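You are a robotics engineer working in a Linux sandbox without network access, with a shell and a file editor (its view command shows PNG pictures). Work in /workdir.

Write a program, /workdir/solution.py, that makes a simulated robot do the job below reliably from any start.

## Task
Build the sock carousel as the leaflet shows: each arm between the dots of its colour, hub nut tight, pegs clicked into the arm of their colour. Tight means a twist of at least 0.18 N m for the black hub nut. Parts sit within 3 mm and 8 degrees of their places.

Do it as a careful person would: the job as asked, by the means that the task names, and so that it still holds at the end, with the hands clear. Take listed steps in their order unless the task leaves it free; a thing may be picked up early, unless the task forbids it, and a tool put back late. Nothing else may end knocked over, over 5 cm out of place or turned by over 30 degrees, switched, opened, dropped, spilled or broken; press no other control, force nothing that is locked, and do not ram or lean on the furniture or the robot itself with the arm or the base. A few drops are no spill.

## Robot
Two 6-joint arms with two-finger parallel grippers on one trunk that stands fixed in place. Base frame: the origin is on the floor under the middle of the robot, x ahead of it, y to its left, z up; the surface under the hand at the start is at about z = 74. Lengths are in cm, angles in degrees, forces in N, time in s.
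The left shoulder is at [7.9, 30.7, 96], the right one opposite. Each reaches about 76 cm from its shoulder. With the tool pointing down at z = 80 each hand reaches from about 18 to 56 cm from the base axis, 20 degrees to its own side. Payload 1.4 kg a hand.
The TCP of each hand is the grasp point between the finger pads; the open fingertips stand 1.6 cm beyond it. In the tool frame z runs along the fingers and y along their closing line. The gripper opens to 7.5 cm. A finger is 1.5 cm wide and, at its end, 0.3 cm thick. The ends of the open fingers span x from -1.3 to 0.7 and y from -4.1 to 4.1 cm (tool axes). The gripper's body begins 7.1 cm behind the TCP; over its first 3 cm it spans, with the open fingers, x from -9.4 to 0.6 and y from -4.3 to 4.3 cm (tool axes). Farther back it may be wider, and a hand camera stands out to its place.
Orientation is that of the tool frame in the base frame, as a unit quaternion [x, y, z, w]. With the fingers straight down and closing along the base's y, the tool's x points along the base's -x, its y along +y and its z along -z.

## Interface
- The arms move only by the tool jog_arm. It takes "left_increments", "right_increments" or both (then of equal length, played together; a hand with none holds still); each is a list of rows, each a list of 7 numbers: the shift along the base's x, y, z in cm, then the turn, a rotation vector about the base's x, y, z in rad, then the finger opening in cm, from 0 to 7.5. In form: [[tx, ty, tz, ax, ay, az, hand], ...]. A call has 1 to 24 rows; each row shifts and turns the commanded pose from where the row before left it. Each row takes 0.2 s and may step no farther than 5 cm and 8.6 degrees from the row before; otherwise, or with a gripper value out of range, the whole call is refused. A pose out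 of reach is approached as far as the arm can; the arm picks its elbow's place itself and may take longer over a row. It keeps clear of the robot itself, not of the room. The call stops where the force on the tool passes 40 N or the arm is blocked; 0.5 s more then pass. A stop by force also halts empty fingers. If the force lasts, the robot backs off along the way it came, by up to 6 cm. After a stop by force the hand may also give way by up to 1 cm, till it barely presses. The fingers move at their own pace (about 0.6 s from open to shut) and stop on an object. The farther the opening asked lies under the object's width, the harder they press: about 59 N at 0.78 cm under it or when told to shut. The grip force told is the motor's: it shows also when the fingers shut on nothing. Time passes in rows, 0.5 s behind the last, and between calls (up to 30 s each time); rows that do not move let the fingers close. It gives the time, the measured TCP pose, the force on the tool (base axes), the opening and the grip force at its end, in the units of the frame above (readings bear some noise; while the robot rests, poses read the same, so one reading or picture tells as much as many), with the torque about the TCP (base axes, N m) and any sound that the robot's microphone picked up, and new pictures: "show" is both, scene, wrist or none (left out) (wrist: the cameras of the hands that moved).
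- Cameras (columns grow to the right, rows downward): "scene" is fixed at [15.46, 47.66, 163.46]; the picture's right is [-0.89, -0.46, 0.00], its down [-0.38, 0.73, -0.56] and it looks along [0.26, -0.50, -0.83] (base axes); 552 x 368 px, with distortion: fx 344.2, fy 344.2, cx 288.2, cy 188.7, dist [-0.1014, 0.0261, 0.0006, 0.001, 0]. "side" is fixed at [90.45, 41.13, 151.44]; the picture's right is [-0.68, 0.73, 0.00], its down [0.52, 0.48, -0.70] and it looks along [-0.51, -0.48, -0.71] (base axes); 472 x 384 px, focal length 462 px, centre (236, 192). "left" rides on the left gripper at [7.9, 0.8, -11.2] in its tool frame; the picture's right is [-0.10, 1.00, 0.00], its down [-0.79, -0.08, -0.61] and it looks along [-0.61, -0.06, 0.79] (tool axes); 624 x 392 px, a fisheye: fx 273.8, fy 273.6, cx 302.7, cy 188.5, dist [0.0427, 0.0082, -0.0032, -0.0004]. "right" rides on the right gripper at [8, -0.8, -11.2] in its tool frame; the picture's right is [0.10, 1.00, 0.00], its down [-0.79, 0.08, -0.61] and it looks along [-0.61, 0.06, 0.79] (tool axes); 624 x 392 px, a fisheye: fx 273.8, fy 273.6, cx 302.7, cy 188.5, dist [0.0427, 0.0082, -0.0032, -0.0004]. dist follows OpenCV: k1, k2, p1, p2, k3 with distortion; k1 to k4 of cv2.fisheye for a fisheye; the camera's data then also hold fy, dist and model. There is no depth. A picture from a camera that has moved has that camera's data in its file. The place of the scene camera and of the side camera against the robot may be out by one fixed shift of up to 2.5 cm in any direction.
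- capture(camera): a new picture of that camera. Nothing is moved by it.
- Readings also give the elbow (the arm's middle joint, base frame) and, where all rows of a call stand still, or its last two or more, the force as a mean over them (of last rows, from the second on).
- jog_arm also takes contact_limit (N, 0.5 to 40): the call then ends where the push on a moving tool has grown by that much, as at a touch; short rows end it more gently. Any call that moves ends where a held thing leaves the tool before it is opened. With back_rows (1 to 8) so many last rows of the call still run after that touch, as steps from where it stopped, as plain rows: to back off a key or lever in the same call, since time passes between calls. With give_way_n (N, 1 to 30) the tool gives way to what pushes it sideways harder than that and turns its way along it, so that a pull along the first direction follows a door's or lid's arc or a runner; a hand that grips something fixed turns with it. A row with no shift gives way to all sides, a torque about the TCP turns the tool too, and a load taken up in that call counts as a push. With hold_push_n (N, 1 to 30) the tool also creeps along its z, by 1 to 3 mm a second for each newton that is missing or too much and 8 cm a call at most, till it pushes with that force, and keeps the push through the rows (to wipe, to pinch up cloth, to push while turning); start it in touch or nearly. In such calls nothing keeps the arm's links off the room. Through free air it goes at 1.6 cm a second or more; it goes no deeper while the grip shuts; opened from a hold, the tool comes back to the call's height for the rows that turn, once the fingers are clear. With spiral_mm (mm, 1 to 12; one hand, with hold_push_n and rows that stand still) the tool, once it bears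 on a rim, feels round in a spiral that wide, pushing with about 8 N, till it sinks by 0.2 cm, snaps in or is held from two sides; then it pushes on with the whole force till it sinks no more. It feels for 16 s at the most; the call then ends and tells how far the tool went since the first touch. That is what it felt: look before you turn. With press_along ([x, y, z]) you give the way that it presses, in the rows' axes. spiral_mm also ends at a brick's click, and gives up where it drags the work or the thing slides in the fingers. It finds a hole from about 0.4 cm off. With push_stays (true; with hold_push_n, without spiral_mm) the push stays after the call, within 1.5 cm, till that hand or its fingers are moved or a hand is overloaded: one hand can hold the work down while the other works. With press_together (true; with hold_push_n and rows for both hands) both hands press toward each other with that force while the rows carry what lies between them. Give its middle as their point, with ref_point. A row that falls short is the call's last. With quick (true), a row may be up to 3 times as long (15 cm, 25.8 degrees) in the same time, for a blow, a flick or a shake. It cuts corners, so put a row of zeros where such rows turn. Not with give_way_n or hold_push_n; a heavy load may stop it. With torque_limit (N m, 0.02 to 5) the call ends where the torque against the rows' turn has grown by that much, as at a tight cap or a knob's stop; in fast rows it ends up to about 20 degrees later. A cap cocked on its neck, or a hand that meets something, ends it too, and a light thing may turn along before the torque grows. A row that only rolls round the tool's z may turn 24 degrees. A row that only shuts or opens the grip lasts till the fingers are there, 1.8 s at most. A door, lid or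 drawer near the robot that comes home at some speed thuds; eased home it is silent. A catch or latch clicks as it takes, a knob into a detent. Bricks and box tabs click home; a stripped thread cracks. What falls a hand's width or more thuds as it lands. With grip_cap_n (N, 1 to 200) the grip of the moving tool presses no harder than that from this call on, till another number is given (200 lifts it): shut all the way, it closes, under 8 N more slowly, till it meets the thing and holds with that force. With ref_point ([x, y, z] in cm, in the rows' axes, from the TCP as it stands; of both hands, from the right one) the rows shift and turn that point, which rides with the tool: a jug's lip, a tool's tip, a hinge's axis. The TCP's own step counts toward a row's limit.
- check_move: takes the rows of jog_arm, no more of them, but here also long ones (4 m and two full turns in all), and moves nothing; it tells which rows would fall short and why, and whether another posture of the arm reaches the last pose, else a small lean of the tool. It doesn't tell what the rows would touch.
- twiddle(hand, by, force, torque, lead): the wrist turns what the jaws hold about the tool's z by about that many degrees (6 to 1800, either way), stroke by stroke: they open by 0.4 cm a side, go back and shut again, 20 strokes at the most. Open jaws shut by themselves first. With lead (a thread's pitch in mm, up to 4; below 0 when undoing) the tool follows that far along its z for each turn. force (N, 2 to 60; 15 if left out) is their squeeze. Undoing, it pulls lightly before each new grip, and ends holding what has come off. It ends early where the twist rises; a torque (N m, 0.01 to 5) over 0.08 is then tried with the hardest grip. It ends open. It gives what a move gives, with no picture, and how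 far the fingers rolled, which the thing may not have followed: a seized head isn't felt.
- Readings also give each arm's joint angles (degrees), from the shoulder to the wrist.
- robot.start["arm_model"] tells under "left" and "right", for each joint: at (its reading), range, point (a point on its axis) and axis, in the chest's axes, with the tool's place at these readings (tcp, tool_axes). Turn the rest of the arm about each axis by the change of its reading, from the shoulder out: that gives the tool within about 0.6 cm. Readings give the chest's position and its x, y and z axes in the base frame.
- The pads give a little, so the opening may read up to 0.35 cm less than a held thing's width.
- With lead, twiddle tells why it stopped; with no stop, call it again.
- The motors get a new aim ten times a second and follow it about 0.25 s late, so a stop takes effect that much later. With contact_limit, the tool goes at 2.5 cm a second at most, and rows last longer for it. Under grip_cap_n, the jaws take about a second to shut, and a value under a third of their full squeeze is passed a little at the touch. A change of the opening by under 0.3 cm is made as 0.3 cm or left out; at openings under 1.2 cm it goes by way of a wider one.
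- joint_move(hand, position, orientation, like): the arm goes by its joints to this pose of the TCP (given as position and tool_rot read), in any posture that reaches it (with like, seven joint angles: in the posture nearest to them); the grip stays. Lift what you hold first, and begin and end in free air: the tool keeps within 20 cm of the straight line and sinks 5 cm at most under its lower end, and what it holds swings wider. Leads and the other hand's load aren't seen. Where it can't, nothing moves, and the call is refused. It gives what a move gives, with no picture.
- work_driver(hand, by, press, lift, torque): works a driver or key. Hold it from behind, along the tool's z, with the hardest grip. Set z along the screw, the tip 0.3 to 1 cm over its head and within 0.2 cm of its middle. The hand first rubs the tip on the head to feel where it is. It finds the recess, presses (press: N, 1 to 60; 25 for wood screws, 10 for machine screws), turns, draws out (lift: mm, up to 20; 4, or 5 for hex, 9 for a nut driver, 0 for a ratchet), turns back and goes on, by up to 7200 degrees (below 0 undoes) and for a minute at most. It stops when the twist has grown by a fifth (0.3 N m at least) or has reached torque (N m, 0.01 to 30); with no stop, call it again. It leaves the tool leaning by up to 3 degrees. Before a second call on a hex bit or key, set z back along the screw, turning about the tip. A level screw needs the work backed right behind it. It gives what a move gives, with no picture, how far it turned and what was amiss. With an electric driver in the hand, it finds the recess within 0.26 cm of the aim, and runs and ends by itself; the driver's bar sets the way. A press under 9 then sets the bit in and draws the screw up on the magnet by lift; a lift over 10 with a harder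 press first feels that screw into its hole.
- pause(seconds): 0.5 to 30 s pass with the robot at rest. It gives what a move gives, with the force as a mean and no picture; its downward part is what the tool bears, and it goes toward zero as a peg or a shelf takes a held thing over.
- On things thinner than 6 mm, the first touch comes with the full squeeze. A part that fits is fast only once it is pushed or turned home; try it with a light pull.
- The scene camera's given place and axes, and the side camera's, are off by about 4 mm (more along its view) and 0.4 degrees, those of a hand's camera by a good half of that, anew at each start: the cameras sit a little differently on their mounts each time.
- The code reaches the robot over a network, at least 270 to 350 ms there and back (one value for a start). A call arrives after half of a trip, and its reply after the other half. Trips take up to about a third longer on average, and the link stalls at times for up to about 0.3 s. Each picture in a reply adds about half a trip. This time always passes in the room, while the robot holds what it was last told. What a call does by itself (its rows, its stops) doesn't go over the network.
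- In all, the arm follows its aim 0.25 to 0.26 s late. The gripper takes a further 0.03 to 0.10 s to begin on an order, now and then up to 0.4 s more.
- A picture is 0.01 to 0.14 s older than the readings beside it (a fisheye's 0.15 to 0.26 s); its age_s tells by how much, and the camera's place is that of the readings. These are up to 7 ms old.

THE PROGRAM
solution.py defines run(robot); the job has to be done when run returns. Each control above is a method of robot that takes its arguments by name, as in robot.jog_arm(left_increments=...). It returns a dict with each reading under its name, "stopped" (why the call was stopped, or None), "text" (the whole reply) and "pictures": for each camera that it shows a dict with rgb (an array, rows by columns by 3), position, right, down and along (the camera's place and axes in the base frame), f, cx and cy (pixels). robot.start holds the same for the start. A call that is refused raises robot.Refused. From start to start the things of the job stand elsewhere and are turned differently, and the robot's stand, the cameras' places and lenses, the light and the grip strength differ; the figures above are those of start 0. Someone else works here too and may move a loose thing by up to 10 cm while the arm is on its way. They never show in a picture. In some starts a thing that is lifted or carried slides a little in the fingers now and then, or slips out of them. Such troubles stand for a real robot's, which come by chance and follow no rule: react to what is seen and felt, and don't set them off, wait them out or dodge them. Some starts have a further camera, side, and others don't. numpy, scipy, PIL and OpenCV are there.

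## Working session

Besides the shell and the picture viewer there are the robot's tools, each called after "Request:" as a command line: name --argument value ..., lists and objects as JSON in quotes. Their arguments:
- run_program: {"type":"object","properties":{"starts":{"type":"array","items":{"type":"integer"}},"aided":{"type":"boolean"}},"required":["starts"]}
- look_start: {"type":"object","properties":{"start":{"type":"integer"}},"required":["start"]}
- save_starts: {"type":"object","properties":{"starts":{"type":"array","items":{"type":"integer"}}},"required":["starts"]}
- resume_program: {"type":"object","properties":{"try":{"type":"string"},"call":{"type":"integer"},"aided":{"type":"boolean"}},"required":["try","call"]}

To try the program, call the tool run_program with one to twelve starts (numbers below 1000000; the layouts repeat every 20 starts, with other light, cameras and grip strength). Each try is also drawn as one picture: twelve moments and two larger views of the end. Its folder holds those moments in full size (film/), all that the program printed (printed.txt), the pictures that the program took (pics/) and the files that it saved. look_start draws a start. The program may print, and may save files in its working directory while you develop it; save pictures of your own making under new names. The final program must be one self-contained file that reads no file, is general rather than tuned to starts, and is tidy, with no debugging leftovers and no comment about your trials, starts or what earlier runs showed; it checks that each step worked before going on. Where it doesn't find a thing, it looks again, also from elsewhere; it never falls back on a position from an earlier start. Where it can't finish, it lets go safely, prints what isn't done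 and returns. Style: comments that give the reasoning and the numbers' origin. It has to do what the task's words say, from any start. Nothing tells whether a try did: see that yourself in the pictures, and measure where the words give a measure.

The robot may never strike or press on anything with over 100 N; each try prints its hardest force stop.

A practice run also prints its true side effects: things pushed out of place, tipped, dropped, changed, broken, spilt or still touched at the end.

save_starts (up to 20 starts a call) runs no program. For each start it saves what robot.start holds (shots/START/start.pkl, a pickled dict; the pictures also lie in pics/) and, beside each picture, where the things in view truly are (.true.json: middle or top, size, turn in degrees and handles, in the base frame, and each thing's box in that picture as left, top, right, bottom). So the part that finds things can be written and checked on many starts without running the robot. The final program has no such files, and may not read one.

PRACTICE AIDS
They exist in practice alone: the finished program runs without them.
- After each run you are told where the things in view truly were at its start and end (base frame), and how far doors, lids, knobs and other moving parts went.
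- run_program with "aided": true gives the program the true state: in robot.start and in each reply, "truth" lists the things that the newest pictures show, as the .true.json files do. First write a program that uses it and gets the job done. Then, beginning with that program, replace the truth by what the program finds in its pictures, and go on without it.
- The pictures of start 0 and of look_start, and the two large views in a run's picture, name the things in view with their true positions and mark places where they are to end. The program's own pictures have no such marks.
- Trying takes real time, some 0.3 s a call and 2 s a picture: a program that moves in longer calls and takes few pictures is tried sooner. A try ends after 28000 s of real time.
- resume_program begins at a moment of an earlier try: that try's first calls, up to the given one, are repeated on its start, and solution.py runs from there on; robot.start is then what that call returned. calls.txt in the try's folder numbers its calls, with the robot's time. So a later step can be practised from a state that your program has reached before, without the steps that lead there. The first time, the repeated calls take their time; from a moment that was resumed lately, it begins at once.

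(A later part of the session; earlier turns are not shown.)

Request:
run_program --starts '[0,2,3,4,5,7,8,11,12,15,17,19]' --aided true

```text
start 0: the program ran to its end; ended at 38 s after 14 calls; force stops 0; side effects: none; picture: runs/015_start0/film.png
truly, at the start (base frame, cm): red carousel arm middle [32.5, -36.0, 75.6], turned -90.0 degrees; orange carousel arm middle [32.5, 14.0, 75.6], turned -90.0 degrees; yellow carousel arm middle [37.5, -36.0, 75.6], turned -90.0 degrees; green carousel arm middle [42.5, 14.0, 75.6], turned -90.0 degrees; blue carousel arm middle [42.5, -36.0, 75.6], turned -90.0 degrees; purple carousel arm middle [37.5, 14.0, 75.6], turned -90.0 degrees; red swivel peg middle [55.0, 9.5, 78.7], turned 0.0 degrees; red swivel peg middle [49.0, -41.9, 78.7], turned 0.0 degrees; orange swivel peg middle [49.0, 14.7, 78.7], turned 0.0 degrees; orange swivel peg middle [49.0, -31.5, 78.7], turned 0.0 degrees; yellow swivel peg middle [55.0, -41.9, 78.7], turned 0.0 degrees; yellow swivel peg middle [55.0, 14.7, 78.7], turned 0.0 degrees; green swivel peg middle [55.0, -31.5, 78.7], turned 0.0 degrees; green swivel peg middle [49.0, 19.9, 78.7], turned 0.0 degrees; blue swivel peg middle [49.0, -36.7, 78.7], turned 0.0 degrees; blue swivel peg middle [49.0, 9.5, 78.7], turned 0.0 degrees
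truly, at the end (base frame, cm): red carousel arm middle [32.5, -36.0, 75.6], turned -90.0 degrees; orange carousel arm middle [32.5, 14.0, 75.6], turned -90.0 degrees; yellow carousel arm middle [37.5, -36.0, 75.6], turned -90.0 degrees; green carousel arm middle [42.5, 14.0, 75.6], turned -90.0 degrees; blue carousel arm middle [42.5, -36.0, 75.6], turned -90.0 degrees; purple carousel arm middle [37.5, 14.0, 75.6], turned -90.0 degrees; red swivel peg middle [55.0, 9.5, 78.7], turned 0.0 degrees; red swivel peg middle [49.0, -41.9, 78.7], turned 0.0 degrees; orange swivel peg middle [49.0, 14.7, 78.7], turned 0.0 degrees; orange swivel peg middle [49.0, -31.5, 78.7], turned 0.0 degrees; yellow swivel peg middle [55.0, -41.9, 78.7], turned 0.0 degrees; yellow swivel peg middle [55.0, 14.7, 78.7], turned 0.0 degrees; green swivel peg middle [55.0, -31.5, 78.7], turned 0.0 degrees; green swivel peg middle [49.0, 19.9, 78.7], turned 0.0 degrees; blue swivel peg middle [49.0, -36.7, 78.7], turned 0.0 degrees; blue swivel peg middle [49.0, 9.5, 78.7], turned 0.0 degrees
[   0    0.0]   route room inf rows 9 top 96.0
[   1    2.5]   route room inf rows 21 top 99.0
[   3    8.1] survey right [ 0.    0.22 -0.59 -0.21  0.02  1.73  0.74 -0.26  0.22] known 16 board [ 45.31 -10.91  74.88] -0.0237760890577162
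[   3    8.1]   shift [-1.3  -0.08  0.  ] [0. 0. 0.]
[   3    8.1]   route room 19.8 rows 18 top 99.5
[   4   15.7]   route room 20.5 rows 17 top 98.9
[   6   19.9]   route room 19.9 rows 11 top 99.3
[   8   24.7]   route room 21.1 rows 9 top 99.4
[  10   28.5]   route room 20.5 rows 12 top 98.9
[  12   32.9]   route room 19.6 rows 15 top 100.4
[  14   37.7] survey left [-1.    0.11 -0.34  1.7   0.44  3.8   2.    0.33 -0.42] known 22 board [ 45.31 -10.91  74.88] -0.0237760890577162
[  14   37.7]   shift [-1.31 -0.06  0.  ] [0.01 0.03 0.  ]
['wheel', 'board', 'rack', 'rack', 'rack', 'rack', 'red peg', 'blue peg', 'orange peg', 'yellow peg', 'purple peg', 'green peg', 'green arm', 'orange arm', 'purple arm', 'blue arm', 'blue peg', 'orange peg', 'green peg', 'red peg', 'yellow peg', 'purple peg']
[  14   37.7] cpu 7.18875219 pics 6
.
.
.
.
.
.
.
.
.
.
.
.
.
.
.
.
.
.
.
.
.
.
.
.
.
.
.
.
.
.
.
.
.
.
.
.
.
.
.
.
.
.
.
.
.

start 2: the program ran to its end; ended at 20 s after 6 calls; force stops 0; side effects: none; picture: runs/015_start2/film.png
truly, at the start (base frame, cm): red carousel arm middle [37.5, -26.0, 75.6], turned -90.0 degrees; orange carousel arm middle [37.5, 24.0, 75.6], turned -90.0 degrees; yellow carousel arm middle [42.5, -26.0, 75.6], turned -90.0 degrees; green carousel arm middle [47.5, 24.0, 75.6], turned -90.0 degrees; blue carousel arm middle [47.5, -26.0, 75.6], turned -90.0 degrees; purple carousel arm middle [42.5, 24.0, 75.6], turned -90.0 degrees; red swivel peg middle [60.0, 19.5, 78.7], turned 0.0 degrees; red swivel peg middle [54.0, -31.9, 78.7], turned 0.0 degrees; orange swivel peg middle [54.0, 24.7, 78.7], turned 0.0 degrees; orange swivel peg middle [54.0, -21.5, 78.7], turned 0.0 degrees; yellow swivel peg middle [60.0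, -31.9, 78.7], turned 0.0 degrees; yellow swivel peg middle [60.0, 24.7, 78.7], turned 0.0 degrees; green swivel peg middle [60.0, -21.5, 78.7], turned 0.0 degrees; green swivel peg middle [54.0, 29.9, 78.7], turned 0.0 degrees; blue swivel peg middle [54.0, -26.7, 78.7], turned 0.0 degrees; blue swivel peg middle [54.0, 19.5, 78.7], turned 0.0 degrees
truly, at the end (base frame, cm): red carousel arm middle [37.5, -26.0, 75.6], turned -90.0 degrees; orange carousel arm middle [37.5, 24.0, 75.6], turned -90.0 degrees; yellow carousel arm middle [42.5, -26.0, 75.6], turned -90.0 degrees; green carousel arm middle [47.5, 24.0, 75.6], turned -90.0 degrees; blue carousel arm middle [47.5, -26.0, 75.6], turned -90.0 degrees; purple carousel arm middle [42.5, 24.0, 75.6], turned -90.0 degrees; red swivel peg middle [60.0, 19.5, 78.7], turned 0.0 degrees; red swivel peg middle [54.0, -31.9, 78.7], turned 0.0 degrees; orange swivel peg middle [54.0, 24.7, 78.7], turned 0.0 degrees; orange swivel peg middle [54.0, -21.5, 78.7], turned 0.0 degrees; yellow swivel peg middle [60.0, -31.9, 78.7], turned 0.0 degrees; yellow swivel peg middle [60.0, 24.7, 78.7], turned 0.0 degrees; green swivel peg middle [60.0, -21.5, 78.7], turned 0.0 degrees; green swivel peg middle [54.0, 29.9, 78.7], turned 0.0 degrees; blue swivel peg middle [54.0, -26.7, 78.7], turned 0.0 degrees; blue swivel peg middle [54.0, 19.5, 78.7], turned 0.0 degrees
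[   0    0.0]   route room inf rows 11 top 99.9
[   1    2.9]   route room inf rows 18 top 98.9
[   3    7.5] survey right [-0.39  0.06  0.63  0.61  0.2   0.81  0.14 -0.67 -0.01] known 17 board [48.78 -1.93 74.88] -0.13945669846577888
[   3    7.5]   shift [0.28 0.94 0.  ] [0.01 0.02 0.  ]
[   3    7.5]   route room 19.8 rows 16 top 98.2
[   4   14.6]   route room 20.3 rows 18 top 98.9
[   6   19.0] survey left [-1.24  0.32  0.02  0.01 -1.04 -1.9   0.02 -0.21 -0.  ] known 25 board [48.78 -1.93 74.88] -0.13945669846577888
[   6   19.0]   shift [0.22 0.96 0.  ] [0.06 0.01 0.  ]
['wheel', 'board', 'rack', 'rack', 'rack', 'rack', 'red peg', 'blue peg', 'orange peg', 'yellow peg', 'purple peg', 'green peg', 'yellow arm', 'orange arm', 'red arm', 'blue arm', 'nut', 'blue peg', 'orange peg', 'green peg', 'red peg', 'yellow peg', 'purple peg', 'green arm', 'purple arm']
[   6   19.0] cpu 4.434583394 pics 2
.
.
.
.
.
.
.
.
.
.
.
.
.
.
.
.
.
.
.
.
.
.
.
.
.
.
.
.
.
.
.
.
.
.
.
.
.
.
.
.
.
.
.
.
.

start 3: the program ran to its end; ended at 39 s after 14 calls; force stops 0; side effects: none; picture: runs/015_start3/film.png
truly, at the start (base frame, cm): red carousel arm middle [27.5, -31.0, 75.6], turned -90.0 degrees; orange carousel arm middle [27.5, 19.0, 75.6], turned -90.0 degrees; yellow carousel arm middle [32.5, -31.0, 75.6], turned -90.0 degrees; green carousel arm middle [37.9, 17.9, 75.6], turned 83.0 degrees; blue carousel arm middle [37.5, -31.0, 75.6], turned -90.0 degrees; purple carousel arm middle [32.5, 19.0, 75.6], turned -90.0 degrees; red swivel peg middle [50.0, 14.5, 78.7], turned 0.0 degrees; red swivel peg middle [44.0, -36.9, 78.7], turned 0.0 degrees; orange swivel peg middle [44.0, 19.7, 78.7], turned 0.0 degrees; orange swivel peg middle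 [44.0, -26.5, 78.7], turned 0.0 degrees; yellow swivel peg middle [50.0, -36.9, 78.7], turned 0.0 degrees; yellow swivel peg middle [50.0, 19.7, 78.7], turned 0.0 degrees; green swivel peg middle [50.0, -26.5, 78.7], turned 0.0 degrees; green swivel peg middle [44.0, 24.9, 78.7], turned 0.0 degrees; blue swivel peg middle [44.0, -31.7, 78.7], turned 0.0 degrees; blue swivel peg middle [44.0, 14.5, 78.7], turned 0.0 degrees
truly, at the end (base frame, cm): red carousel arm middle [27.5, -31.0, 75.6], turned -90.0 degrees; orange carousel arm middle [27.5, 19.0, 75.6], turned -90.0 degrees; yellow carousel arm middle [32.5, -31.0, 75.6], turned -90.0 degrees; green carousel arm middle [37.9, 17.9, 75.6], turned 83.0 degrees; blue carousel arm middle [37.5, -31.0, 75.6], turned -90.0 degrees; purple carousel arm middle [32.5, 19.0, 75.6], turned -90.0 degrees; red swivel peg middle [50.0, 14.5, 78.7], turned 0.0 degrees; red swivel peg middle [44.0, -36.9, 78.7], turned 0.0 degrees; orange swivel peg middle [44.0, 19.7, 78.7], turned 0.0 degrees; orange swivel peg middle [44.0, -26.5, 78.7], turned 0.0 degrees; yellow swivel peg middle [50.0, -36.9, 78.7], turned 0.0 degrees; yellow swivel peg middle [50.0, 19.7, 78.7], turned 0.0 degrees; green swivel peg middle [50.0, -26.5, 78.7], turned 0.0 degrees; green swivel peg middle [44.0, 24.9, 78.7], turned 0.0 degrees; blue swivel peg middle [44.0, -31.7, 78.7], turned 0.0 degrees; blue swivel peg middle [44.0, 14.5, 78.7], turned 0.0 degrees
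[   0    0.0]   route room inf rows 9 top 96.1
[   1    2.5]   route room inf rows 18 top 98.9
[   3    7.6] survey right [-0.36  2.76 -0.46  1.24 -0.05  2.79  2.13  0.11  0.86] known 16 board [40.92 -5.33 74.88] -0.040006690297416006
[   3    7.6]   shift [-1.89 -0.66  0.  ] [0.01 0.01 0.  ]
[   3    7.6]   route room 15.8 rows 17 top 98.2
[   4   15.2]   route room 20.4 rows 17 top 98.9
[   6   19.6]   route room 17.1 rows 11 top 99.3
[   8   24.7]   route room 18.5 rows 9 top 99.0
[  10   28.6]   route room 18.2 rows 12 top 98.9
[  12   33.3]   route room 17.0 rows 15 top 99.8
[  14   38.5] survey left [-1.4   1.54 -1.73  0.05  2.44  0.18  1.64  1.1   0.05] known 23 board [40.92 -5.33 74.88] -0.040006690297416006
[  14   38.5]   shift [-1.92 -0.66  0.  ] [0.02 0.01 0.  ]
['wheel', 'board', 'rack', 'rack', 'rack', 'rack', 'red peg', 'blue peg', 'orange peg', 'yellow peg', 'purple peg', 'green peg', 'green arm', 'orange arm', 'purple arm', 'blue arm', 'blue peg', 'orange peg', 'green peg', 'red peg', 'yellow peg', 'purple peg', 'red arm']
[  14   38.5] cpu 7.17900841 pics 6
.
.
.
.
.
.
.
.
.
.
.
.
.
.
.
.
.
.
.
.
.
.
.
.
.
.
.
.
.
.
.
.
.
.
.
.
.
.
.
.
.
.
.
.
.

start 4: the program ran to its end; ended at 38 s after 14 calls; force stops 0; side effects: none; picture: runs/015_start4/film.png
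truly, at the start (base frame, cm): red carousel arm middle [27.5, -31.0, 75.6], turned -90.0 degrees; orange carousel arm middle [27.5, 19.0, 75.6], turned -90.0 degrees; yellow carousel arm middle [32.5, -31.0, 75.6], turned -90.0 degrees; green carousel arm middle [37.5, 19.0, 75.6], turned -90.0 degrees; blue carousel arm middle [37.5, -31.0, 75.6], turned -90.0 degrees; purple carousel arm middle [32.5, 19.0, 75.6], turned -90.0 degrees; red swivel peg middle [50.0, 14.5, 78.7], turned 0.0 degrees; red swivel peg middle [44.0, -36.9, 78.7], turned 0.0 degrees; orange swivel peg middle [44.0, 19.7, 78.7], turned 0.0 degrees; orange swivel peg middle [44.0, -26.5, 78.7], turned 0.0 degrees; yellow swivel peg middle [50.0, -36.9, 78.7], turned 0.0 degrees; yellow swivel peg middle [50.0, 19.7, 78.7], turned 0.0 degrees; green swivel peg middle [50.0, -26.5, 78.7], turned 0.0 degrees; green swivel peg middle [44.0, 24.9, 78.7], turned 0.0 degrees; blue swivel peg middle [44.0, -31.7, 78.7], turned 0.0 degrees; blue swivel peg middle [44.0, 14.5, 78.7], turned 0.0 degrees
truly, at the end (base frame, cm): red carousel arm middle [27.5, -31.0, 75.6], turned -90.0 degrees; orange carousel arm middle [27.5, 19.0, 75.6], turned -90.0 degrees; yellow carousel arm middle [32.5, -31.0, 75.6], turned -90.0 degrees; green carousel arm middle [37.5, 19.0, 75.6], turned -90.0 degrees; blue carousel arm middle [37.5, -31.0, 75.6], turned -90.0 degrees; purple carousel arm middle [32.5, 19.0, 75.6], turned -90.0 degrees; red swivel peg middle [50.0, 14.5, 78.7], turned 0.0 degrees; red swivel peg middle [44.0, -36.9, 78.7], turned 0.0 degrees; orange swivel peg middle [44.0, 19.7, 78.7], turned 0.0 degrees; orange swivel peg middle [44.0, -26.5, 78.7], turned 0.0 degrees; yellow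 swivel peg middle [50.0, -36.9, 78.7], turned 0.0 degrees; yellow swivel peg middle [50.0, 19.7, 78.7], turned 0.0 degrees; green swivel peg middle [50.0, -26.5, 78.7], turned 0.0 degrees; green swivel peg middle [44.0, 24.9, 78.7], turned 0.0 degrees; blue swivel peg middle [44.0, -31.7, 78.7], turned 0.0 degrees; blue swivel peg middle [44.0, 14.5, 78.7], turned 0.0 degrees
[   0    0.0]   route room inf rows 16 top 96.7
[   1    3.9]   route room inf rows 10 top 100.1
[   3    6.8] survey right [-0.6  -0.14 -0.87 -1.82  1.17 -1.1   0.48 -0.1  -0.51] known 16 board [40.81 -6.31 74.88] 0.007749581224568317
[   3    6.8]   shift [-1.81  0.31  0.  ] [0. 0. 0.]
[   3    6.8]   route room 16.6 rows 18 top 99.0
[   4   14.5]   route room 20.4 rows 17 top 98.9
[   6   18.8]   route room 17.1 rows 11 top 99.3
[   8   23.7]   route room 18.7 rows 9 top 99.3
[  10   27.5]   route room 18.1 rows 12 top 98.9
[  12   32.0]   route room 17.0 rows 15 top 99.8
[  14   37.1] survey left [-1.2   0.37 -0.45  1.03  1.89  1.31  2.38 -0.18 -0.11] known 23 board [40.81 -6.31 74.88] 0.007749581224568317
[  14   37.1]   shift [-1.8   0.33  0.  ] [0.02 0.02 0.  ]
['wheel', 'board', 'rack', 'rack', 'rack', 'rack', 'red peg', 'blue peg', 'orange peg', 'yellow peg', 'purple peg', 'green peg', 'green arm', 'orange arm', 'purple arm', 'blue arm', 'blue peg', 'orange peg', 'green peg', 'red peg', 'yellow peg', 'purple peg', 'nut']
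[  14   37.1] cpu 6.852500459 pics 6
.
.
.
.
.
.
.
.
.
.
.
.
.
.
.
.
.
.
.
.
.
.
.
.
.
.
.
.
.
.
.
.
.
.
.
.
.
.
.
.
.
.
.
.
.

start 5: the program ran to its end; ended at 27 s after 10 calls; force stops 0; side effects: none; picture: runs/015_start5/film.png
truly, at the start (base frame, cm): red carousel arm middle [37.5, -21.0, 75.6], turned -90.0 degrees; orange carousel arm middle [37.5, 29.0, 75.6], turned -90.0 degrees; yellow carousel arm middle [42.5, -21.0, 75.6], turned -90.0 degrees; green carousel arm middle [47.5, 29.0, 75.6], turned -90.0 degrees; blue carousel arm middle [47.5, -21.0, 75.6], turned -90.0 degrees; purple carousel arm middle [42.5, 29.0, 75.6], turned -90.0 degrees; red swivel peg middle [60.0, 24.5, 78.7], turned 0.0 degrees; red swivel peg middle [54.0, -26.9, 78.7], turned 0.0 degrees; orange swivel peg middle [54.0, 29.7, 78.7], turned 0.0 degrees; orange swivel peg middle [54.0, -16.5, 78.7], turned 0.0 degrees; yellow swivel peg middle [60.0, -26.9, 78.7], turned 0.0 degrees; yellow swivel peg middle [60.0, 29.7, 78.7], turned 0.0 degrees; green swivel peg middle [60.0, -16.5, 78.7], turned 0.0 degrees; green swivel peg middle [54.0, 34.9, 78.7], turned 0.0 degrees; blue swivel peg middle [54.0, -21.7, 78.7], turned 0.0 degrees; blue swivel peg middle [54.0, 24.5, 78.7], turned 0.0 degrees
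truly, at the end (base frame, cm): red carousel arm middle [37.5, -21.0, 75.6], turned -90.0 degrees; orange carousel arm middle [37.5, 29.0, 75.6], turned -90.0 degrees; yellow carousel arm middle [42.5, -21.0, 75.6], turned -90.0 degrees; green carousel arm middle [47.5, 29.0, 75.6], turned -90.0 degrees; blue carousel arm middle [47.5, -21.0, 75.6], turned -90.0 degrees; purple carousel arm middle [42.5, 29.0, 75.6], turned -90.0 degrees; red swivel peg middle [60.0, 24.5, 78.7], turned 0.0 degrees; red swivel peg middle [54.0, -26.9, 78.7], turned 0.0 degrees; orange swivel peg middle [54.0, 29.7, 78.7], turned 0.0 degrees; orange swivel peg middle [54.0, -16.5, 78.7], turned 0.0 degrees; yellow swivel peg middle [60.0, -26.9, 78.7], turned 0.0 degrees; yellow swivel peg middle [60.0, 29.7, 78.7], turned 0.0 degrees; green swivel peg middle [60.0, -16.5, 78.7], turned 0.0 degrees; green swivel peg middle [54.0, 34.9, 78.7], turned 0.0 degrees; blue swivel peg middle [54.0, -21.7, 78.7], turned 0.0 degrees; blue swivel peg middle [54.0, 24.5, 78.7], turned 0.0 degrees
[   0    0.0]   route room inf rows 9 top 95.9
[   1    2.5]   route room inf rows 17 top 98.9
[   3    7.2]   route room 21.1 rows 11 top 99.2
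[   5   13.1]   route room 21.0 rows 9 top 99.0
[   7   17.1] survey right [-0.5   1.01  0.36  1.23 -0.47 -0.88  0.17  0.6   0.41] known 16 board [48.99  4.   74.88] -0.3510357881381423
[   7   17.1]   shift [ 0.18 -0.01  0.  ] [0.05 0.04 0.  ]
[   7   17.1]   route room 19.9 rows 14 top 98.5
[   8   22.2]   route room 20.5 rows 17 top 98.9
[  10   26.4] survey left [-0.3  -0.54 -0.24 -0.92  2.03 -0.26 -0.36 -0.14 -0.37] known 25 board [48.99  4.   74.88] -0.3510357881381423
[  10   26.4]   shift [0.01 0.04 0.  ] [0.16 0.02 0.  ]
['wheel', 'board', 'rack', 'rack', 'rack', 'rack', 'red peg', 'blue peg', 'yellow peg', 'purple peg', 'yellow arm', 'red arm', 'blue arm', 'nut', 'green peg', 'orange peg', 'blue peg', 'orange peg', 'green peg', 'red peg', 'yellow peg', 'purple peg', 'green arm', 'orange arm', 'purple arm']
[  10   26.4] cpu 6.172818846 pics 4
.
.
.
.
.
.
.
.
.
.
.
.
.
.
.
.
.
.
.
.
.
.
.
.
.
.
.
.
.
.
.
.
.
.
.
.
.
.
.
.
.
.
.
.
.

start 7: the program ran to its end; ended at 40 s after 14 calls; force stops 0; side effects: none; picture: runs/015_start7/film.png
truly, at the start (base frame, cm): red carousel arm middle [32.5, -41.0, 75.6], turned -90.0 degrees; orange carousel arm middle [32.5, 9.0, 75.6], turned -90.0 degrees; yellow carousel arm middle [37.5, -41.0, 75.6], turned -90.0 degrees; green carousel arm middle [42.5, 9.0, 75.6], turned -90.0 degrees; blue carousel arm middle [42.5, -41.0, 75.6], turned -90.0 degrees; purple carousel arm middle [37.5, 9.0, 75.6], turned -90.0 degrees; red swivel peg middle [55.0, 4.5, 78.7], turned 0.0 degrees; red swivel peg middle [49.0, -46.9, 78.7], turned 0.0 degrees; orange swivel peg middle [49.0, 9.7, 78.7], turned 0.0 degrees; orange swivel peg middle [49.0, -36.5, 78.7], turned 0.0 degrees; yellow swivel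 peg middle [55.0, -46.9, 78.7], turned 0.0 degrees; yellow swivel peg middle [55.0, 9.7, 78.7], turned 0.0 degrees; green swivel peg middle [55.0, -36.5, 78.7], turned 0.0 degrees; green swivel peg middle [49.0, 14.9, 78.7], turned 0.0 degrees; blue swivel peg middle [49.0, -41.7, 78.7], turned 0.0 degrees; blue swivel peg middle [49.0, 4.5, 78.7], turned 0.0 degrees
truly, at the end (base frame, cm): red carousel arm middle [32.5, -41.0, 75.6], turned -90.0 degrees; orange carousel arm middle [32.5, 9.0, 75.6], turned -90.0 degrees; yellow carousel arm middle [37.5, -41.0, 75.6], turned -90.0 degrees; green carousel arm middle [42.5, 9.0, 75.6], turned -90.0 degrees; blue carousel arm middle [42.5, -41.0, 75.6], turned -90.0 degrees; purple carousel arm middle [37.5, 9.0, 75.6], turned -90.0 degrees; red swivel peg middle [55.0, 4.5, 78.7], turned 0.0 degrees; red swivel peg middle [49.0, -46.9, 78.7], turned 0.0 degrees; orange swivel peg middle [49.0, 9.7, 78.7], turned 0.0 degrees; orange swivel peg middle [49.0, -36.5, 78.7], turned 0.0 degrees; yellow swivel peg middle [55.0, -46.9, 78.7], turned 0.0 degrees; yellow swivel peg middle [55.0, 9.7, 78.7], turned 0.0 degrees; green swivel peg middle [55.0, -36.5, 78.7], turned 0.0 degrees; green swivel peg middle [49.0, 14.9, 78.7], turned 0.0 degrees; blue swivel peg middle [49.0, -41.7, 78.7], turned 0.0 degrees; blue swivel peg middle [49.0, 4.5, 78.7], turned 0.0 degrees
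[   0    0.0]   route room inf rows 9 top 96.1
[   1    2.5]   route room inf rows 19 top 100.8
[   3    7.9] survey right [-0.31 -1.11 -0.7  -2.05  1.   -0.73 -0.1  -0.35 -0.72] known 14 board [ 45.35 -16.15  74.88] 0.05071652541007317
[   3    7.9]   shift [-1.38  0.15  0.  ] [0.   0.01 0.  ]
[   3    7.9]   route room 19.7 rows 18 top 99.2
[   4   15.4]   route room 20.8 rows 17 top 98.9
[   6   19.6]   route room 19.7 rows 11 top 99.3
[   8   25.1]   route room 20.2 rows 8 top 98.9
[  10   29.2]   route room 19.9 rows 11 top 98.9
[  12   34.0]   route room 19.1 rows 15 top 99.5
[  14   39.6] survey left [ 1.03 -1.74  2.37  2.06  0.53  0.53  2.06 -1.28 -0.24] known 22 board [ 45.35 -16.15  74.88] 0.05071652541007317
[  14   39.6]   shift [-1.35  0.15  0.  ] [0.03 0.01 0.  ]
['wheel', 'board', 'rack', 'rack', 'rack', 'rack', 'red peg', 'blue peg', 'orange peg', 'yellow peg', 'purple peg', 'green peg', 'green arm', 'purple arm', 'blue peg', 'orange peg', 'green peg', 'red peg', 'yellow peg', 'purple peg', 'nut', 'orange arm']
[  14   39.6] cpu 9.277443036 pics 6
.
.
.
.
.
.
.
.
.
.
.
.
.
.
.
.
.
.
.
.
.
.
.
.
.
.
.
.
.
.
.
.
.
.
.
.
.
.
.
.
.
.
.
.
.

start 8: the program ran to its end; ended at 25 s after 8 calls; force stops 0; side effects: none; picture: runs/015_start8/film.png
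truly, at the start (base frame, cm): red carousel arm middle [37.5, -21.0, 75.6], turned -90.0 degrees; orange carousel arm middle [37.4, 27.9, 75.6], turned -86.0 degrees; yellow carousel arm middle [42.5, -21.0, 75.6], turned -90.0 degrees; green carousel arm middle [47.5, 29.0, 75.6], turned -90.0 degrees; blue carousel arm middle [47.5, -21.0, 75.6], turned -90.0 degrees; purple carousel arm middle [42.5, 29.0, 75.6], turned -90.0 degrees; red swivel peg middle [60.0, 24.5, 78.7], turned 0.0 degrees; red swivel peg middle [54.0, -26.9, 78.7], turned 0.0 degrees; orange swivel peg middle [54.0, 29.7, 78.7], turned 0.0 degrees; orange swivel peg middle [54.0, -16.5, 78.7], turned 0.0 degrees; yellow swivel peg middle [60.0, -26.9, 78.7], turned 0.0 degrees; yellow swivel peg middle [60.0, 29.7, 78.7], turned 0.0 degrees; green swivel peg middle [60.0, -16.5, 78.7], turned 0.0 degrees; green swivel peg middle [54.0, 34.9, 78.7], turned 0.0 degrees; blue swivel peg middle [54.0, -21.7, 78.7], turned 0.0 degrees; blue swivel peg middle [54.0, 24.5, 78.7], turned 0.0 degrees
truly, at the end (base frame, cm): red carousel arm middle [37.5, -21.0, 75.6], turned -90.0 degrees; orange carousel arm middle [37.4, 27.9, 75.6], turned -86.0 degrees; yellow carousel arm middle [42.5, -21.0, 75.6], turned -90.0 degrees; green carousel arm middle [47.5, 29.0, 75.6], turned -90.0 degrees; blue carousel arm middle [47.5, -21.0, 75.6], turned -90.0 degrees; purple carousel arm middle [42.5, 29.0, 75.6], turned -90.0 degrees; red swivel peg middle [60.0, 24.5, 78.7], turned 0.0 degrees; red swivel peg middle [54.0, -26.9, 78.7], turned 0.0 degrees; orange swivel peg middle [54.0, 29.7, 78.7], turned 0.0 degrees; orange swivel peg middle [54.0, -16.5, 78.7], turned 0.0 degrees; yellow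 swivel peg middle [60.0, -26.9, 78.7], turned 0.0 degrees; yellow swivel peg middle [60.0, 29.7, 78.7], turned 0.0 degrees; green swivel peg middle [60.0, -16.5, 78.7], turned 0.0 degrees; green swivel peg middle [54.0, 34.9, 78.7], turned 0.0 degrees; blue swivel peg middle [54.0, -21.7, 78.7], turned 0.0 degrees; blue swivel peg middle [54.0, 24.5, 78.7], turned 0.0 degrees
[   0    0.0]   route room inf rows 12 top 101.7
[   1    3.3]   route room inf rows 17 top 100.6
[   3    8.0]   route room 21.2 rows 10 top 99.2
[   5   14.1] survey right [ 2.98  1.15 -1.41 -2.16  1.14  0.26  2.41 -4.02 -0.2 ] known 16 board [50.41  2.55 74.88] 4.20803161950872
[   5   14.1]   shift [-3.25  0.79  0.  ] [0.34 0.19 0.  ]
[   5   14.1]   route room 22.0 rows 13 top 99.2
[   6   19.0]   route room 20.7 rows 17 top 98.9
[   8   23.9] survey left [ 0.81  2.42 -0.62  0.76  0.02  5.25  0.48 -2.19  0.72] known 25 board [50.41  2.55 74.88] 4.20803161950872
[   8   23.9]   shift [-1.43  0.9   0.  ] [1.87 0.23 0.  ]
['wheel', 'board', 'rack', 'rack', 'rack', 'rack', 'red peg', 'blue peg', 'orange peg', 'yellow peg', 'purple peg', 'yellow arm', 'red arm', 'blue arm', 'nut', 'green peg', 'blue peg', 'orange peg', 'green peg', 'red peg', 'yellow peg', 'purple peg', 'green arm', 'orange arm', 'purple arm']
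[   8   23.9] cpu 5.581629441 pics 3
.
.
.
.
.
.
.
.
.
.
.
.
.
.
.
.
.
.
.
.
.
.
.
.
.
.
.
.
.
.
.
.
.
.
.
.
.
.
.
.
.
.
.
.
.

start 11: the program ran to its end; ended at 30 s after 10 calls; force stops 0; side effects: none; picture: runs/015_start11/film.png
truly, at the start (base frame, cm): red carousel arm middle [37.5, -21.0, 75.6], turned -90.0 degrees; orange carousel arm middle [37.5, 29.0, 75.6], turned -90.0 degrees; yellow carousel arm middle [42.5, -21.0, 75.6], turned -90.0 degrees; green carousel arm middle [47.5, 29.0, 75.6], turned -90.0 degrees; blue carousel arm middle [46.5, -20.0, 75.6], turned 89.0 degrees; purple carousel arm middle [42.5, 29.0, 75.6], turned -90.0 degrees; red swivel peg middle [60.0, 24.5, 78.7], turned 0.0 degrees; red swivel peg middle [54.0, -26.9, 78.7], turned 0.0 degrees; orange swivel peg middle [54.0, 29.7, 78.7], turned 0.0 degrees; orange swivel peg middle [54.0, -16.5, 78.7], turned 0.0 degrees; yellow swivel peg middle [60.0, -26.9, 78.7], turned 0.0 degrees; yellow swivel peg middle [60.0, 29.7, 78.7], turned 0.0 degrees; green swivel peg middle [60.0, -16.5, 78.7], turned 0.0 degrees; green swivel peg middle [54.0, 34.9, 78.7], turned 0.0 degrees; blue swivel peg middle [54.0, -21.7, 78.7], turned 0.0 degrees; blue swivel peg middle [54.0, 24.5, 78.7], turned 0.0 degrees
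truly, at the end (base frame, cm): red carousel arm middle [37.5, -21.0, 75.6], turned -90.0 degrees; orange carousel arm middle [37.5, 29.0, 75.6], turned -90.0 degrees; yellow carousel arm middle [42.5, -21.0, 75.6], turned -90.0 degrees; green carousel arm middle [47.5, 29.0, 75.6], turned -90.0 degrees; blue carousel arm middle [46.5, -20.0, 75.6], turned 89.0 degrees; purple carousel arm middle [42.5, 29.0, 75.6], turned -90.0 degrees; red swivel peg middle [60.0, 24.5, 78.7], turned 0.0 degrees; red swivel peg middle [54.0, -26.9, 78.7], turned 0.0 degrees; orange swivel peg middle [54.0, 29.7, 78.7], turned 0.0 degrees; orange swivel peg middle [54.0, -16.5, 78.7], turned 0.0 degrees; yellow swivel peg middle [60.0, -26.9, 78.7], turned 0.0 degrees; yellow swivel peg middle [60.0, 29.7, 78.7], turned 0.0 degrees; green swivel peg middle [60.0, -16.5, 78.7], turned 0.0 degrees; green swivel peg middle [54.0, 34.9, 78.7], turned 0.0 degrees; blue swivel peg middle [54.0, -21.7, 78.7], turned 0.0 degrees; blue swivel peg middle [54.0, 24.5, 78.7], turned 0.0 degrees
[   0    0.0]   route room inf rows 12 top 100.6
[   1    3.1]   route room inf rows 18 top 98.9
[   3    8.0]   route room 21.2 rows 11 top 99.2
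[   5   14.4] survey right [ 0.9   0.06 -0.14  0.9  -1.38 -0.42  0.38  0.93  0.09] known 16 board [49.4   4.68 74.88] -0.11493829683301471
[   5   14.4]   shift [-0.34 -0.7   0.  ] [0.04 0.03 0.  ]
[   5   14.4]   route room 21.7 rows 13 top 99.3
[   6   19.2]   route room 20.4 rows 18 top 98.9
[   8   23.7]   route room 21.0 rows 11 top 99.4
[  10   28.9] survey left [-0.17 -0.27 -1.67 -2.19 -1.1  -1.88 -0.81  0.58 -0.46] known 25 board [49.4   4.68 74.88] -0.11493829683301471
[  10   28.9]   shift [-0.4  -0.66  0.  ] [0.06 0.01 0.  ]
['wheel', 'board', 'rack', 'rack', 'rack', 'rack', 'red peg', 'blue peg', 'orange peg', 'yellow peg', 'purple peg', 'yellow arm', 'red arm', 'blue arm', 'nut', 'green peg', 'blue peg', 'orange peg', 'green peg', 'red peg', 'yellow peg', 'purple peg', 'green arm', 'purple arm', 'orange arm']
[  10   28.9] cpu 6.087114684 pics 4
.
.
.
.
.
.
.
.
.
.
.
.
.
.
.
.
.
.
.
.
.
.
.
.
.
.
.
.
.
.
.
.
.
.
.
.
.
.
.
.
.
.
.
.
.

start 12: the program ran to its end; ended at 38 s after 14 calls; force stops 0; side effects: none; picture: runs/015_start12/film.png
truly, at the start (base frame, cm): red carousel arm middle [27.5, -31.0, 75.6], turned -90.0 degrees; orange carousel arm middle [27.5, 19.0, 75.6], turned -90.0 degrees; yellow carousel arm middle [32.1, -30.3, 75.6], turned -76.0 degrees; green carousel arm middle [37.6, 17.3, 75.6], turned -111.0 degrees; blue carousel arm middle [37.5, -31.0, 75.6], turned -90.0 degrees; purple carousel arm middle [32.5, 19.0, 75.6], turned -90.0 degrees; red swivel peg middle [50.0, 14.5, 78.7], turned 0.0 degrees; red swivel peg middle [44.0, -36.9, 78.7], turned 0.0 degrees; orange swivel peg middle [44.0, 19.7, 78.7], turned 0.0 degrees; orange swivel peg middle [44.0, -26.5, 78.7], turned 0.0 degrees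; yellow swivel peg middle [50.0, -36.9, 78.7], turned 0.0 degrees; yellow swivel peg middle [50.0, 19.7, 78.7], turned 0.0 degrees; green swivel peg middle [50.0, -26.5, 78.7], turned 0.0 degrees; green swivel peg middle [44.0, 24.9, 78.7], turned 0.0 degrees; blue swivel peg middle [44.0, -31.7, 78.7], turned 0.0 degrees; blue swivel peg middle [44.0, 14.5, 78.7], turned 0.0 degrees
truly, at the end (base frame, cm): red carousel arm middle [27.5, -31.0, 75.6], turned -90.0 degrees; orange carousel arm middle [27.5, 19.0, 75.6], turned -90.0 degrees; yellow carousel arm middle [32.1, -30.3, 75.6], turned -76.0 degrees; green carousel arm middle [37.6, 17.3, 75.6], turned -111.0 degrees; blue carousel arm middle [37.5, -31.0, 75.6], turned -90.0 degrees; purple carousel arm middle [32.5, 19.0, 75.6], turned -90.0 degrees; red swivel peg middle [50.0, 14.5, 78.7], turned 0.0 degrees; red swivel peg middle [44.0, -36.9, 78.7], turned 0.0 degrees; orange swivel peg middle [44.0, 19.7, 78.7], turned 0.0 degrees; orange swivel peg middle [44.0, -26.5, 78.7], turned 0.0 degrees; yellow swivel peg middle [50.0, -36.9, 78.7], turned 0.0 degrees; yellow swivel peg middle [50.0, 19.7, 78.7], turned 0.0 degrees; green swivel peg middle [50.0, -26.5, 78.7], turned 0.0 degrees; green swivel peg middle [44.0, 24.9, 78.7], turned 0.0 degrees; blue swivel peg middle [44.0, -31.7, 78.7], turned 0.0 degrees; blue swivel peg middle [44.0, 14.5, 78.7], turned 0.0 degrees
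[   0    0.0]   route room inf rows 9 top 96.0
[   1    2.5]   route room inf rows 12 top 98.9
[   3    5.8] survey right [ 0.1  -0.55 -0.48 -1.36 -0.37  2.05  0.38 -0.67 -0.49] known 14 board [40.37 -7.27 74.88] -0.05153667996569709
[   3    5.8]   shift [-1.35  1.28  0.  ] [0.01 0.   0.  ]
[   3    5.8]   route room 16.9 rows 18 top 99.3
[   4   13.3]   route room 20.6 rows 18 top 98.9
[   6   17.8]   route room 16.9 rows 11 top 99.4
[   8   23.2]   route room 18.2 rows 9 top 98.9
[  10   27.6]   route room 17.9 rows 12 top 98.9
[  12   32.2]   route room 16.8 rows 15 top 99.7
[  14   37.5] survey left [-1.11  0.53 -0.15  0.91 -0.02 -1.99  2.3  -1.02 -0.14] known 22 board [40.37 -7.27 74.88] -0.05153667996569709
[  14   37.5]   shift [-1.36  1.3   0.  ] [0.02 0.02 0.  ]
['wheel', 'board', 'rack', 'rack', 'rack', 'rack', 'red peg', 'blue peg', 'orange peg', 'yellow peg', 'purple peg', 'green peg', 'green arm', 'orange arm', 'blue peg', 'orange peg', 'green peg', 'red peg', 'yellow peg', 'purple peg', 'nut', 'purple arm']
[  14   37.5] cpu 8.86056833 pics 6
.
.
.
.
.
.
.
.
.
.
.
.
.
.
.
.
.
.
.
.
.
.
.
.
.
.
.
.
.
.
.
.
.
.
.
.
.
.
.
.
.
.
.
.
.

start 15: the program ran to its end; ended at 36 s after 14 calls; force stops 0; side effects: none; picture: runs/015_start15/film.png
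truly, at the start (base frame, cm): red carousel arm middle [27.5, -31.0, 75.6], turned -90.0 degrees; orange carousel arm middle [27.5, 19.0, 75.6], turned -90.0 degrees; yellow carousel arm middle [32.5, -31.0, 75.6], turned -90.0 degrees; green carousel arm middle [37.5, 19.0, 75.6], turned -90.0 degrees; blue carousel arm middle [37.5, -31.0, 75.6], turned -90.0 degrees; purple carousel arm middle [32.5, 19.0, 75.6], turned -90.0 degrees; red swivel peg middle [50.0, 14.5, 78.7], turned 0.0 degrees; red swivel peg middle [44.0, -36.9, 78.7], turned 0.0 degrees; orange swivel peg middle [44.0, 19.7, 78.7], turned 0.0 degrees; orange swivel peg middle [44.0, -26.5, 78.7], turned 0.0 degrees; yellow swivel peg middle [50.0, -36.9, 78.7], turned 0.0 degrees; yellow swivel peg middle [50.0, 19.7, 78.7], turned 0.0 degrees; green swivel peg middle [50.0, -26.5, 78.7], turned 0.0 degrees; green swivel peg middle [44.0, 24.9, 78.7], turned 0.0 degrees; blue swivel peg middle [44.0, -31.7, 78.7], turned 0.0 degrees; blue swivel peg middle [44.0, 14.5, 78.7], turned 0.0 degrees
truly, at the end (base frame, cm): red carousel arm middle [27.5, -31.0, 75.6], turned -90.0 degrees; orange carousel arm middle [27.5, 19.0, 75.6], turned -90.0 degrees; yellow carousel arm middle [32.5, -31.0, 75.6], turned -90.0 degrees; green carousel arm middle [37.5, 19.0, 75.6], turned -90.0 degrees; blue carousel arm middle [37.5, -31.0, 75.6], turned -90.0 degrees; purple carousel arm middle [32.5, 19.0, 75.6], turned -90.0 degrees; red swivel peg middle [50.0, 14.5, 78.7], turned 0.0 degrees; red swivel peg middle [44.0, -36.9, 78.7], turned 0.0 degrees; orange swivel peg middle [44.0, 19.7, 78.7], turned 0.0 degrees; orange swivel peg middle [44.0, -26.5, 78.7], turned 0.0 degrees; yellow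 swivel peg middle [50.0, -36.9, 78.7], turned 0.0 degrees; yellow swivel peg middle [50.0, 19.7, 78.7], turned 0.0 degrees; green swivel peg middle [50.0, -26.5, 78.7], turned 0.0 degrees; green swivel peg middle [44.0, 24.9, 78.7], turned 0.0 degrees; blue swivel peg middle [44.0, -31.7, 78.7], turned 0.0 degrees; blue swivel peg middle [44.0, 14.5, 78.7], turned 0.0 degrees
[   0    0.0]   route room inf rows 9 top 96.1
[   1    2.5]   route room inf rows 11 top 98.9
[   3    5.5] survey right [-0.54  1.83 -1.22 -0.66  1.13  2.84  2.41 -0.4   0.36] known 15 board [42.32 -5.98 74.88] 4.032552313785669
[   3    5.5]   shift [-5.11 -0.6   0.  ] [0.33 0.21 0.  ]
[   3    5.5]   route room 17.3 rows 18 top 98.9
[   4   13.2]   route room 20.4 rows 17 top 98.9
[   6   17.5]   route room 17.0 rows 11 top 99.4
[   8   22.7]   route room 18.4 rows 9 top 98.9
[  10   26.5]   route room 17.9 rows 12 top 98.9
[  12   30.9]   route room 16.7 rows 15 top 99.8
[  14   35.8] survey left [ 3.4   1.32 -0.76  1.99 -0.34  0.43  1.65 -1.57  0.34] known 23 board [42.32 -5.98 74.88] 4.032552313785669
[  14   35.8]   shift [-3.34 -0.52  0.  ] [1.8  0.23 0.  ]
['wheel', 'board', 'rack', 'rack', 'rack', 'rack', 'red peg', 'blue peg', 'orange peg', 'yellow peg', 'purple peg', 'green peg', 'orange arm', 'purple arm', 'blue arm', 'blue peg', 'orange peg', 'green peg', 'red peg', 'yellow peg', 'purple peg', 'green arm', 'nut']
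[  14   35.8] cpu 7.296302169 pics 6
.
.
.
.
.
.
.
.
.
.
.
.
.
.
.
.
.
.
.
.
.
.
.
.
.
.
.
.
.
.
.
.
.
.
.
.
.
.
.
.
.
.
.
.
.

start 17: the program ran to its end; ended at 38 s after 14 calls; force stops 0; side effects: none; picture: runs/015_start17/film.png
truly, at the start (base frame, cm): red carousel arm middle [27.5, -31.0, 75.6], turned -90.0 degrees; orange carousel arm middle [27.5, 19.0, 75.6], turned -90.0 degrees; yellow carousel arm middle [32.5, -31.0, 75.6], turned -90.0 degrees; green carousel arm middle [37.3, 17.4, 75.6], turned -73.0 degrees; blue carousel arm middle [37.5, -31.0, 75.6], turned -90.0 degrees; purple carousel arm middle [32.5, 19.0, 75.6], turned -90.0 degrees; red swivel peg middle [50.0, 14.5, 78.7], turned 0.0 degrees; red swivel peg middle [44.0, -36.9, 78.7], turned 0.0 degrees; orange swivel peg middle [44.0, 19.7, 78.7], turned 0.0 degrees; orange swivel peg middle [44.0, -26.5, 78.7], turned 0.0 degrees; yellow swivel peg middle [50.0, -36.9, 78.7], turned 0.0 degrees; yellow swivel peg middle [50.0, 19.7, 78.7], turned 0.0 degrees; green swivel peg middle [50.0, -26.5, 78.7], turned 0.0 degrees; green swivel peg middle [44.0, 24.9, 78.7], turned 0.0 degrees; blue swivel peg middle [44.0, -31.7, 78.7], turned 0.0 degrees; blue swivel peg middle [44.0, 14.5, 78.7], turned 0.0 degrees
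truly, at the end (base frame, cm): red carousel arm middle [27.5, -31.0, 75.6], turned -90.0 degrees; orange carousel arm middle [27.5, 19.0, 75.6], turned -90.0 degrees; yellow carousel arm middle [32.5, -31.0, 75.6], turned -90.0 degrees; green carousel arm middle [37.3, 17.4, 75.6], turned -73.0 degrees; blue carousel arm middle [37.5, -31.0, 75.6], turned -90.0 degrees; purple carousel arm middle [32.5, 19.0, 75.6], turned -90.0 degrees; red swivel peg middle [50.0, 14.5, 78.7], turned 0.0 degrees; red swivel peg middle [44.0, -36.9, 78.7], turned 0.0 degrees; orange swivel peg middle [44.0, 19.7, 78.7], turned 0.0 degrees; orange swivel peg middle [44.0, -26.5, 78.7], turned 0.0 degrees; yellow swivel peg middle [50.0, -36.9, 78.7], turned 0.0 degrees; yellow swivel peg middle [50.0, 19.7, 78.7], turned 0.0 degrees; green swivel peg middle [50.0, -26.5, 78.7], turned 0.0 degrees; green swivel peg middle [44.0, 24.9, 78.7], turned 0.0 degrees; blue swivel peg middle [44.0, -31.7, 78.7], turned 0.0 degrees; blue swivel peg middle [44.0, 14.5, 78.7], turned 0.0 degrees
[   0    0.0]   route room inf rows 9 top 96.1
[   1    2.5]   route room inf rows 18 top 98.9
[   3    7.6] survey right [-0.3   0.66 -1.19 -1.4   0.93 -0.41  0.87  0.34 -0.08] known 16 board [40.92 -5.68 74.88] -0.08784713288976095
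[   3    7.6]   shift [-1.88 -0.3   0.  ] [0.01 0.   0.  ]
[   3    7.6]   route room 16.4 rows 18 top 98.9
[   4   15.2]   route room 20.4 rows 17 top 98.9
[   6   19.5]   route room 16.9 rows 11 top 99.2
[   8   24.4]   route room 18.8 rows 9 top 99.3
[  10   28.1]   route room 18.4 rows 12 top 98.9
[  12   32.6]   route room 17.4 rows 15 top 100.2
[  14   37.5] survey left [-1.31  0.77 -2.18 -2.34 -0.82 -0.49  1.13  1.35 -0.63] known 24 board [40.92 -5.68 74.88] -0.08784713288976095
[  14   37.5]   shift [-1.9 -0.3  0. ] [0.03 0.01 0.  ]
['wheel', 'board', 'rack', 'rack', 'rack', 'rack', 'red peg', 'blue peg', 'orange peg', 'yellow peg', 'purple peg', 'green peg', 'green arm', 'orange arm', 'purple arm', 'blue arm', 'blue peg', 'orange peg', 'green peg', 'red peg', 'yellow peg', 'purple peg', 'nut', 'yellow arm']
[  14   37.5] cpu 7.021038548 pics 6
.
.
.
.
.
.
.
.
.
.
.
.
.
.
.
.
.
.
.
.
.
.
.
.
.
.
.
.
.
.
.
.
.
.
.
.
.
.
.
.
.
.
.
.
.

start 19: the program ran to its end; ended at 39 s after 14 calls; force stops 0; side effects: none; picture: runs/015_start19/film.png
truly, at the start (base frame, cm): red carousel arm middle [37.5, -36.0, 75.6], turned -90.0 degrees; orange carousel arm middle [37.5, 14.0, 75.6], turned -90.0 degrees; yellow carousel arm middle [42.5, -36.0, 75.6], turned -90.0 degrees; green carousel arm middle [47.5, 14.0, 75.6], turned -90.0 degrees; blue carousel arm middle [47.5, -36.0, 75.6], turned -90.0 degrees; purple carousel arm middle [42.5, 14.0, 75.6], turned -90.0 degrees; red swivel peg middle [60.0, 9.5, 78.7], turned 0.0 degrees; red swivel peg middle [54.0, -41.9, 78.7], turned 0.0 degrees; orange swivel peg middle [54.0, 14.7, 78.7], turned 0.0 degrees; orange swivel peg middle [54.0, -31.5, 78.7], turned 0.0 degrees; yellow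 swivel peg middle [60.0, -41.9, 78.7], turned 0.0 degrees; yellow swivel peg middle [60.0, 14.7, 78.7], turned 0.0 degrees; green swivel peg middle [60.0, -31.5, 78.7], turned 0.0 degrees; green swivel peg middle [54.0, 19.9, 78.7], turned 0.0 degrees; blue swivel peg middle [54.0, -36.7, 78.7], turned 0.0 degrees; blue swivel peg middle [54.0, 9.5, 78.7], turned 0.0 degrees
truly, at the end (base frame, cm): red carousel arm middle [37.5, -36.0, 75.6], turned -90.0 degrees; orange carousel arm middle [37.5, 14.0, 75.6], turned -90.0 degrees; yellow carousel arm middle [42.5, -36.0, 75.6], turned -90.0 degrees; green carousel arm middle [47.5, 14.0, 75.6], turned -90.0 degrees; blue carousel arm middle [47.5, -36.0, 75.6], turned -90.0 degrees; purple carousel arm middle [42.5, 14.0, 75.6], turned -90.0 degrees; red swivel peg middle [60.0, 9.5, 78.7], turned 0.0 degrees; red swivel peg middle [54.0, -41.9, 78.7], turned 0.0 degrees; orange swivel peg middle [54.0, 14.7, 78.7], turned 0.0 degrees; orange swivel peg middle [54.0, -31.5, 78.7], turned 0.0 degrees; yellow swivel peg middle [60.0, -41.9, 78.7], turned 0.0 degrees; yellow swivel peg middle [60.0, 14.7, 78.7], turned 0.0 degrees; green swivel peg middle [60.0, -31.5, 78.7], turned 0.0 degrees; green swivel peg middle [54.0, 19.9, 78.7], turned 0.0 degrees; blue swivel peg middle [54.0, -36.7, 78.7], turned 0.0 degrees; blue swivel peg middle [54.0, 9.5, 78.7], turned 0.0 degrees
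[   0    0.0]   route room inf rows 11 top 100.3
[   1    3.1]   route room inf rows 20 top 102.5
[   3    8.6] survey right [ 0.19  2.45  0.09  1.72  0.44 -0.2   0.86  1.06  0.82] known 18 board [49.22 -8.89 74.88] 1.2874649612565967
[   3    8.6]   shift [-0.8  -2.29  0.  ] [0.1  0.07 0.  ]
[   3    8.6]   route room 19.6 rows 17 top 98.1
[   4   16.3]   route room 20.4 rows 18 top 98.9
[   6   21.4]   route room 21.0 rows 10 top 99.1
[   8   25.9]   route room 21.3 rows 8 top 99.3
[  10   29.2]   route room 20.6 rows 12 top 98.9
[  12   33.4]   route room 21.5 rows 15 top 100.4
[  14   38.3] survey left [ 0.94 -0.36  0.18  2.73 -0.5  -0.12  0.66  0.88 -0.36] known 24 board [49.22 -8.89 74.88] 1.2874649612565967
[  14   38.3]   shift [-0.25 -2.27  0.  ] [0.56 0.06 0.  ]
['wheel', 'board', 'rack', 'rack', 'rack', 'rack', 'red peg', 'blue peg', 'orange peg', 'yellow peg', 'purple peg', 'green peg', 'green arm', 'yellow arm', 'orange arm', 'red arm', 'purple arm', 'blue arm', 'blue peg', 'orange peg', 'green peg', 'red peg', 'purple peg', 'yellow peg']
[  14   38.3] cpu 5.005073739 pics 6
.
.
.
.
.
.
.
.
.
.
.
.
.
.
.
.
.
.
.
.
.
.
.
.
.
.
.
.
.
.
.
.
.
.
.
.
.
.
.
.
.
.
.
.
.
```

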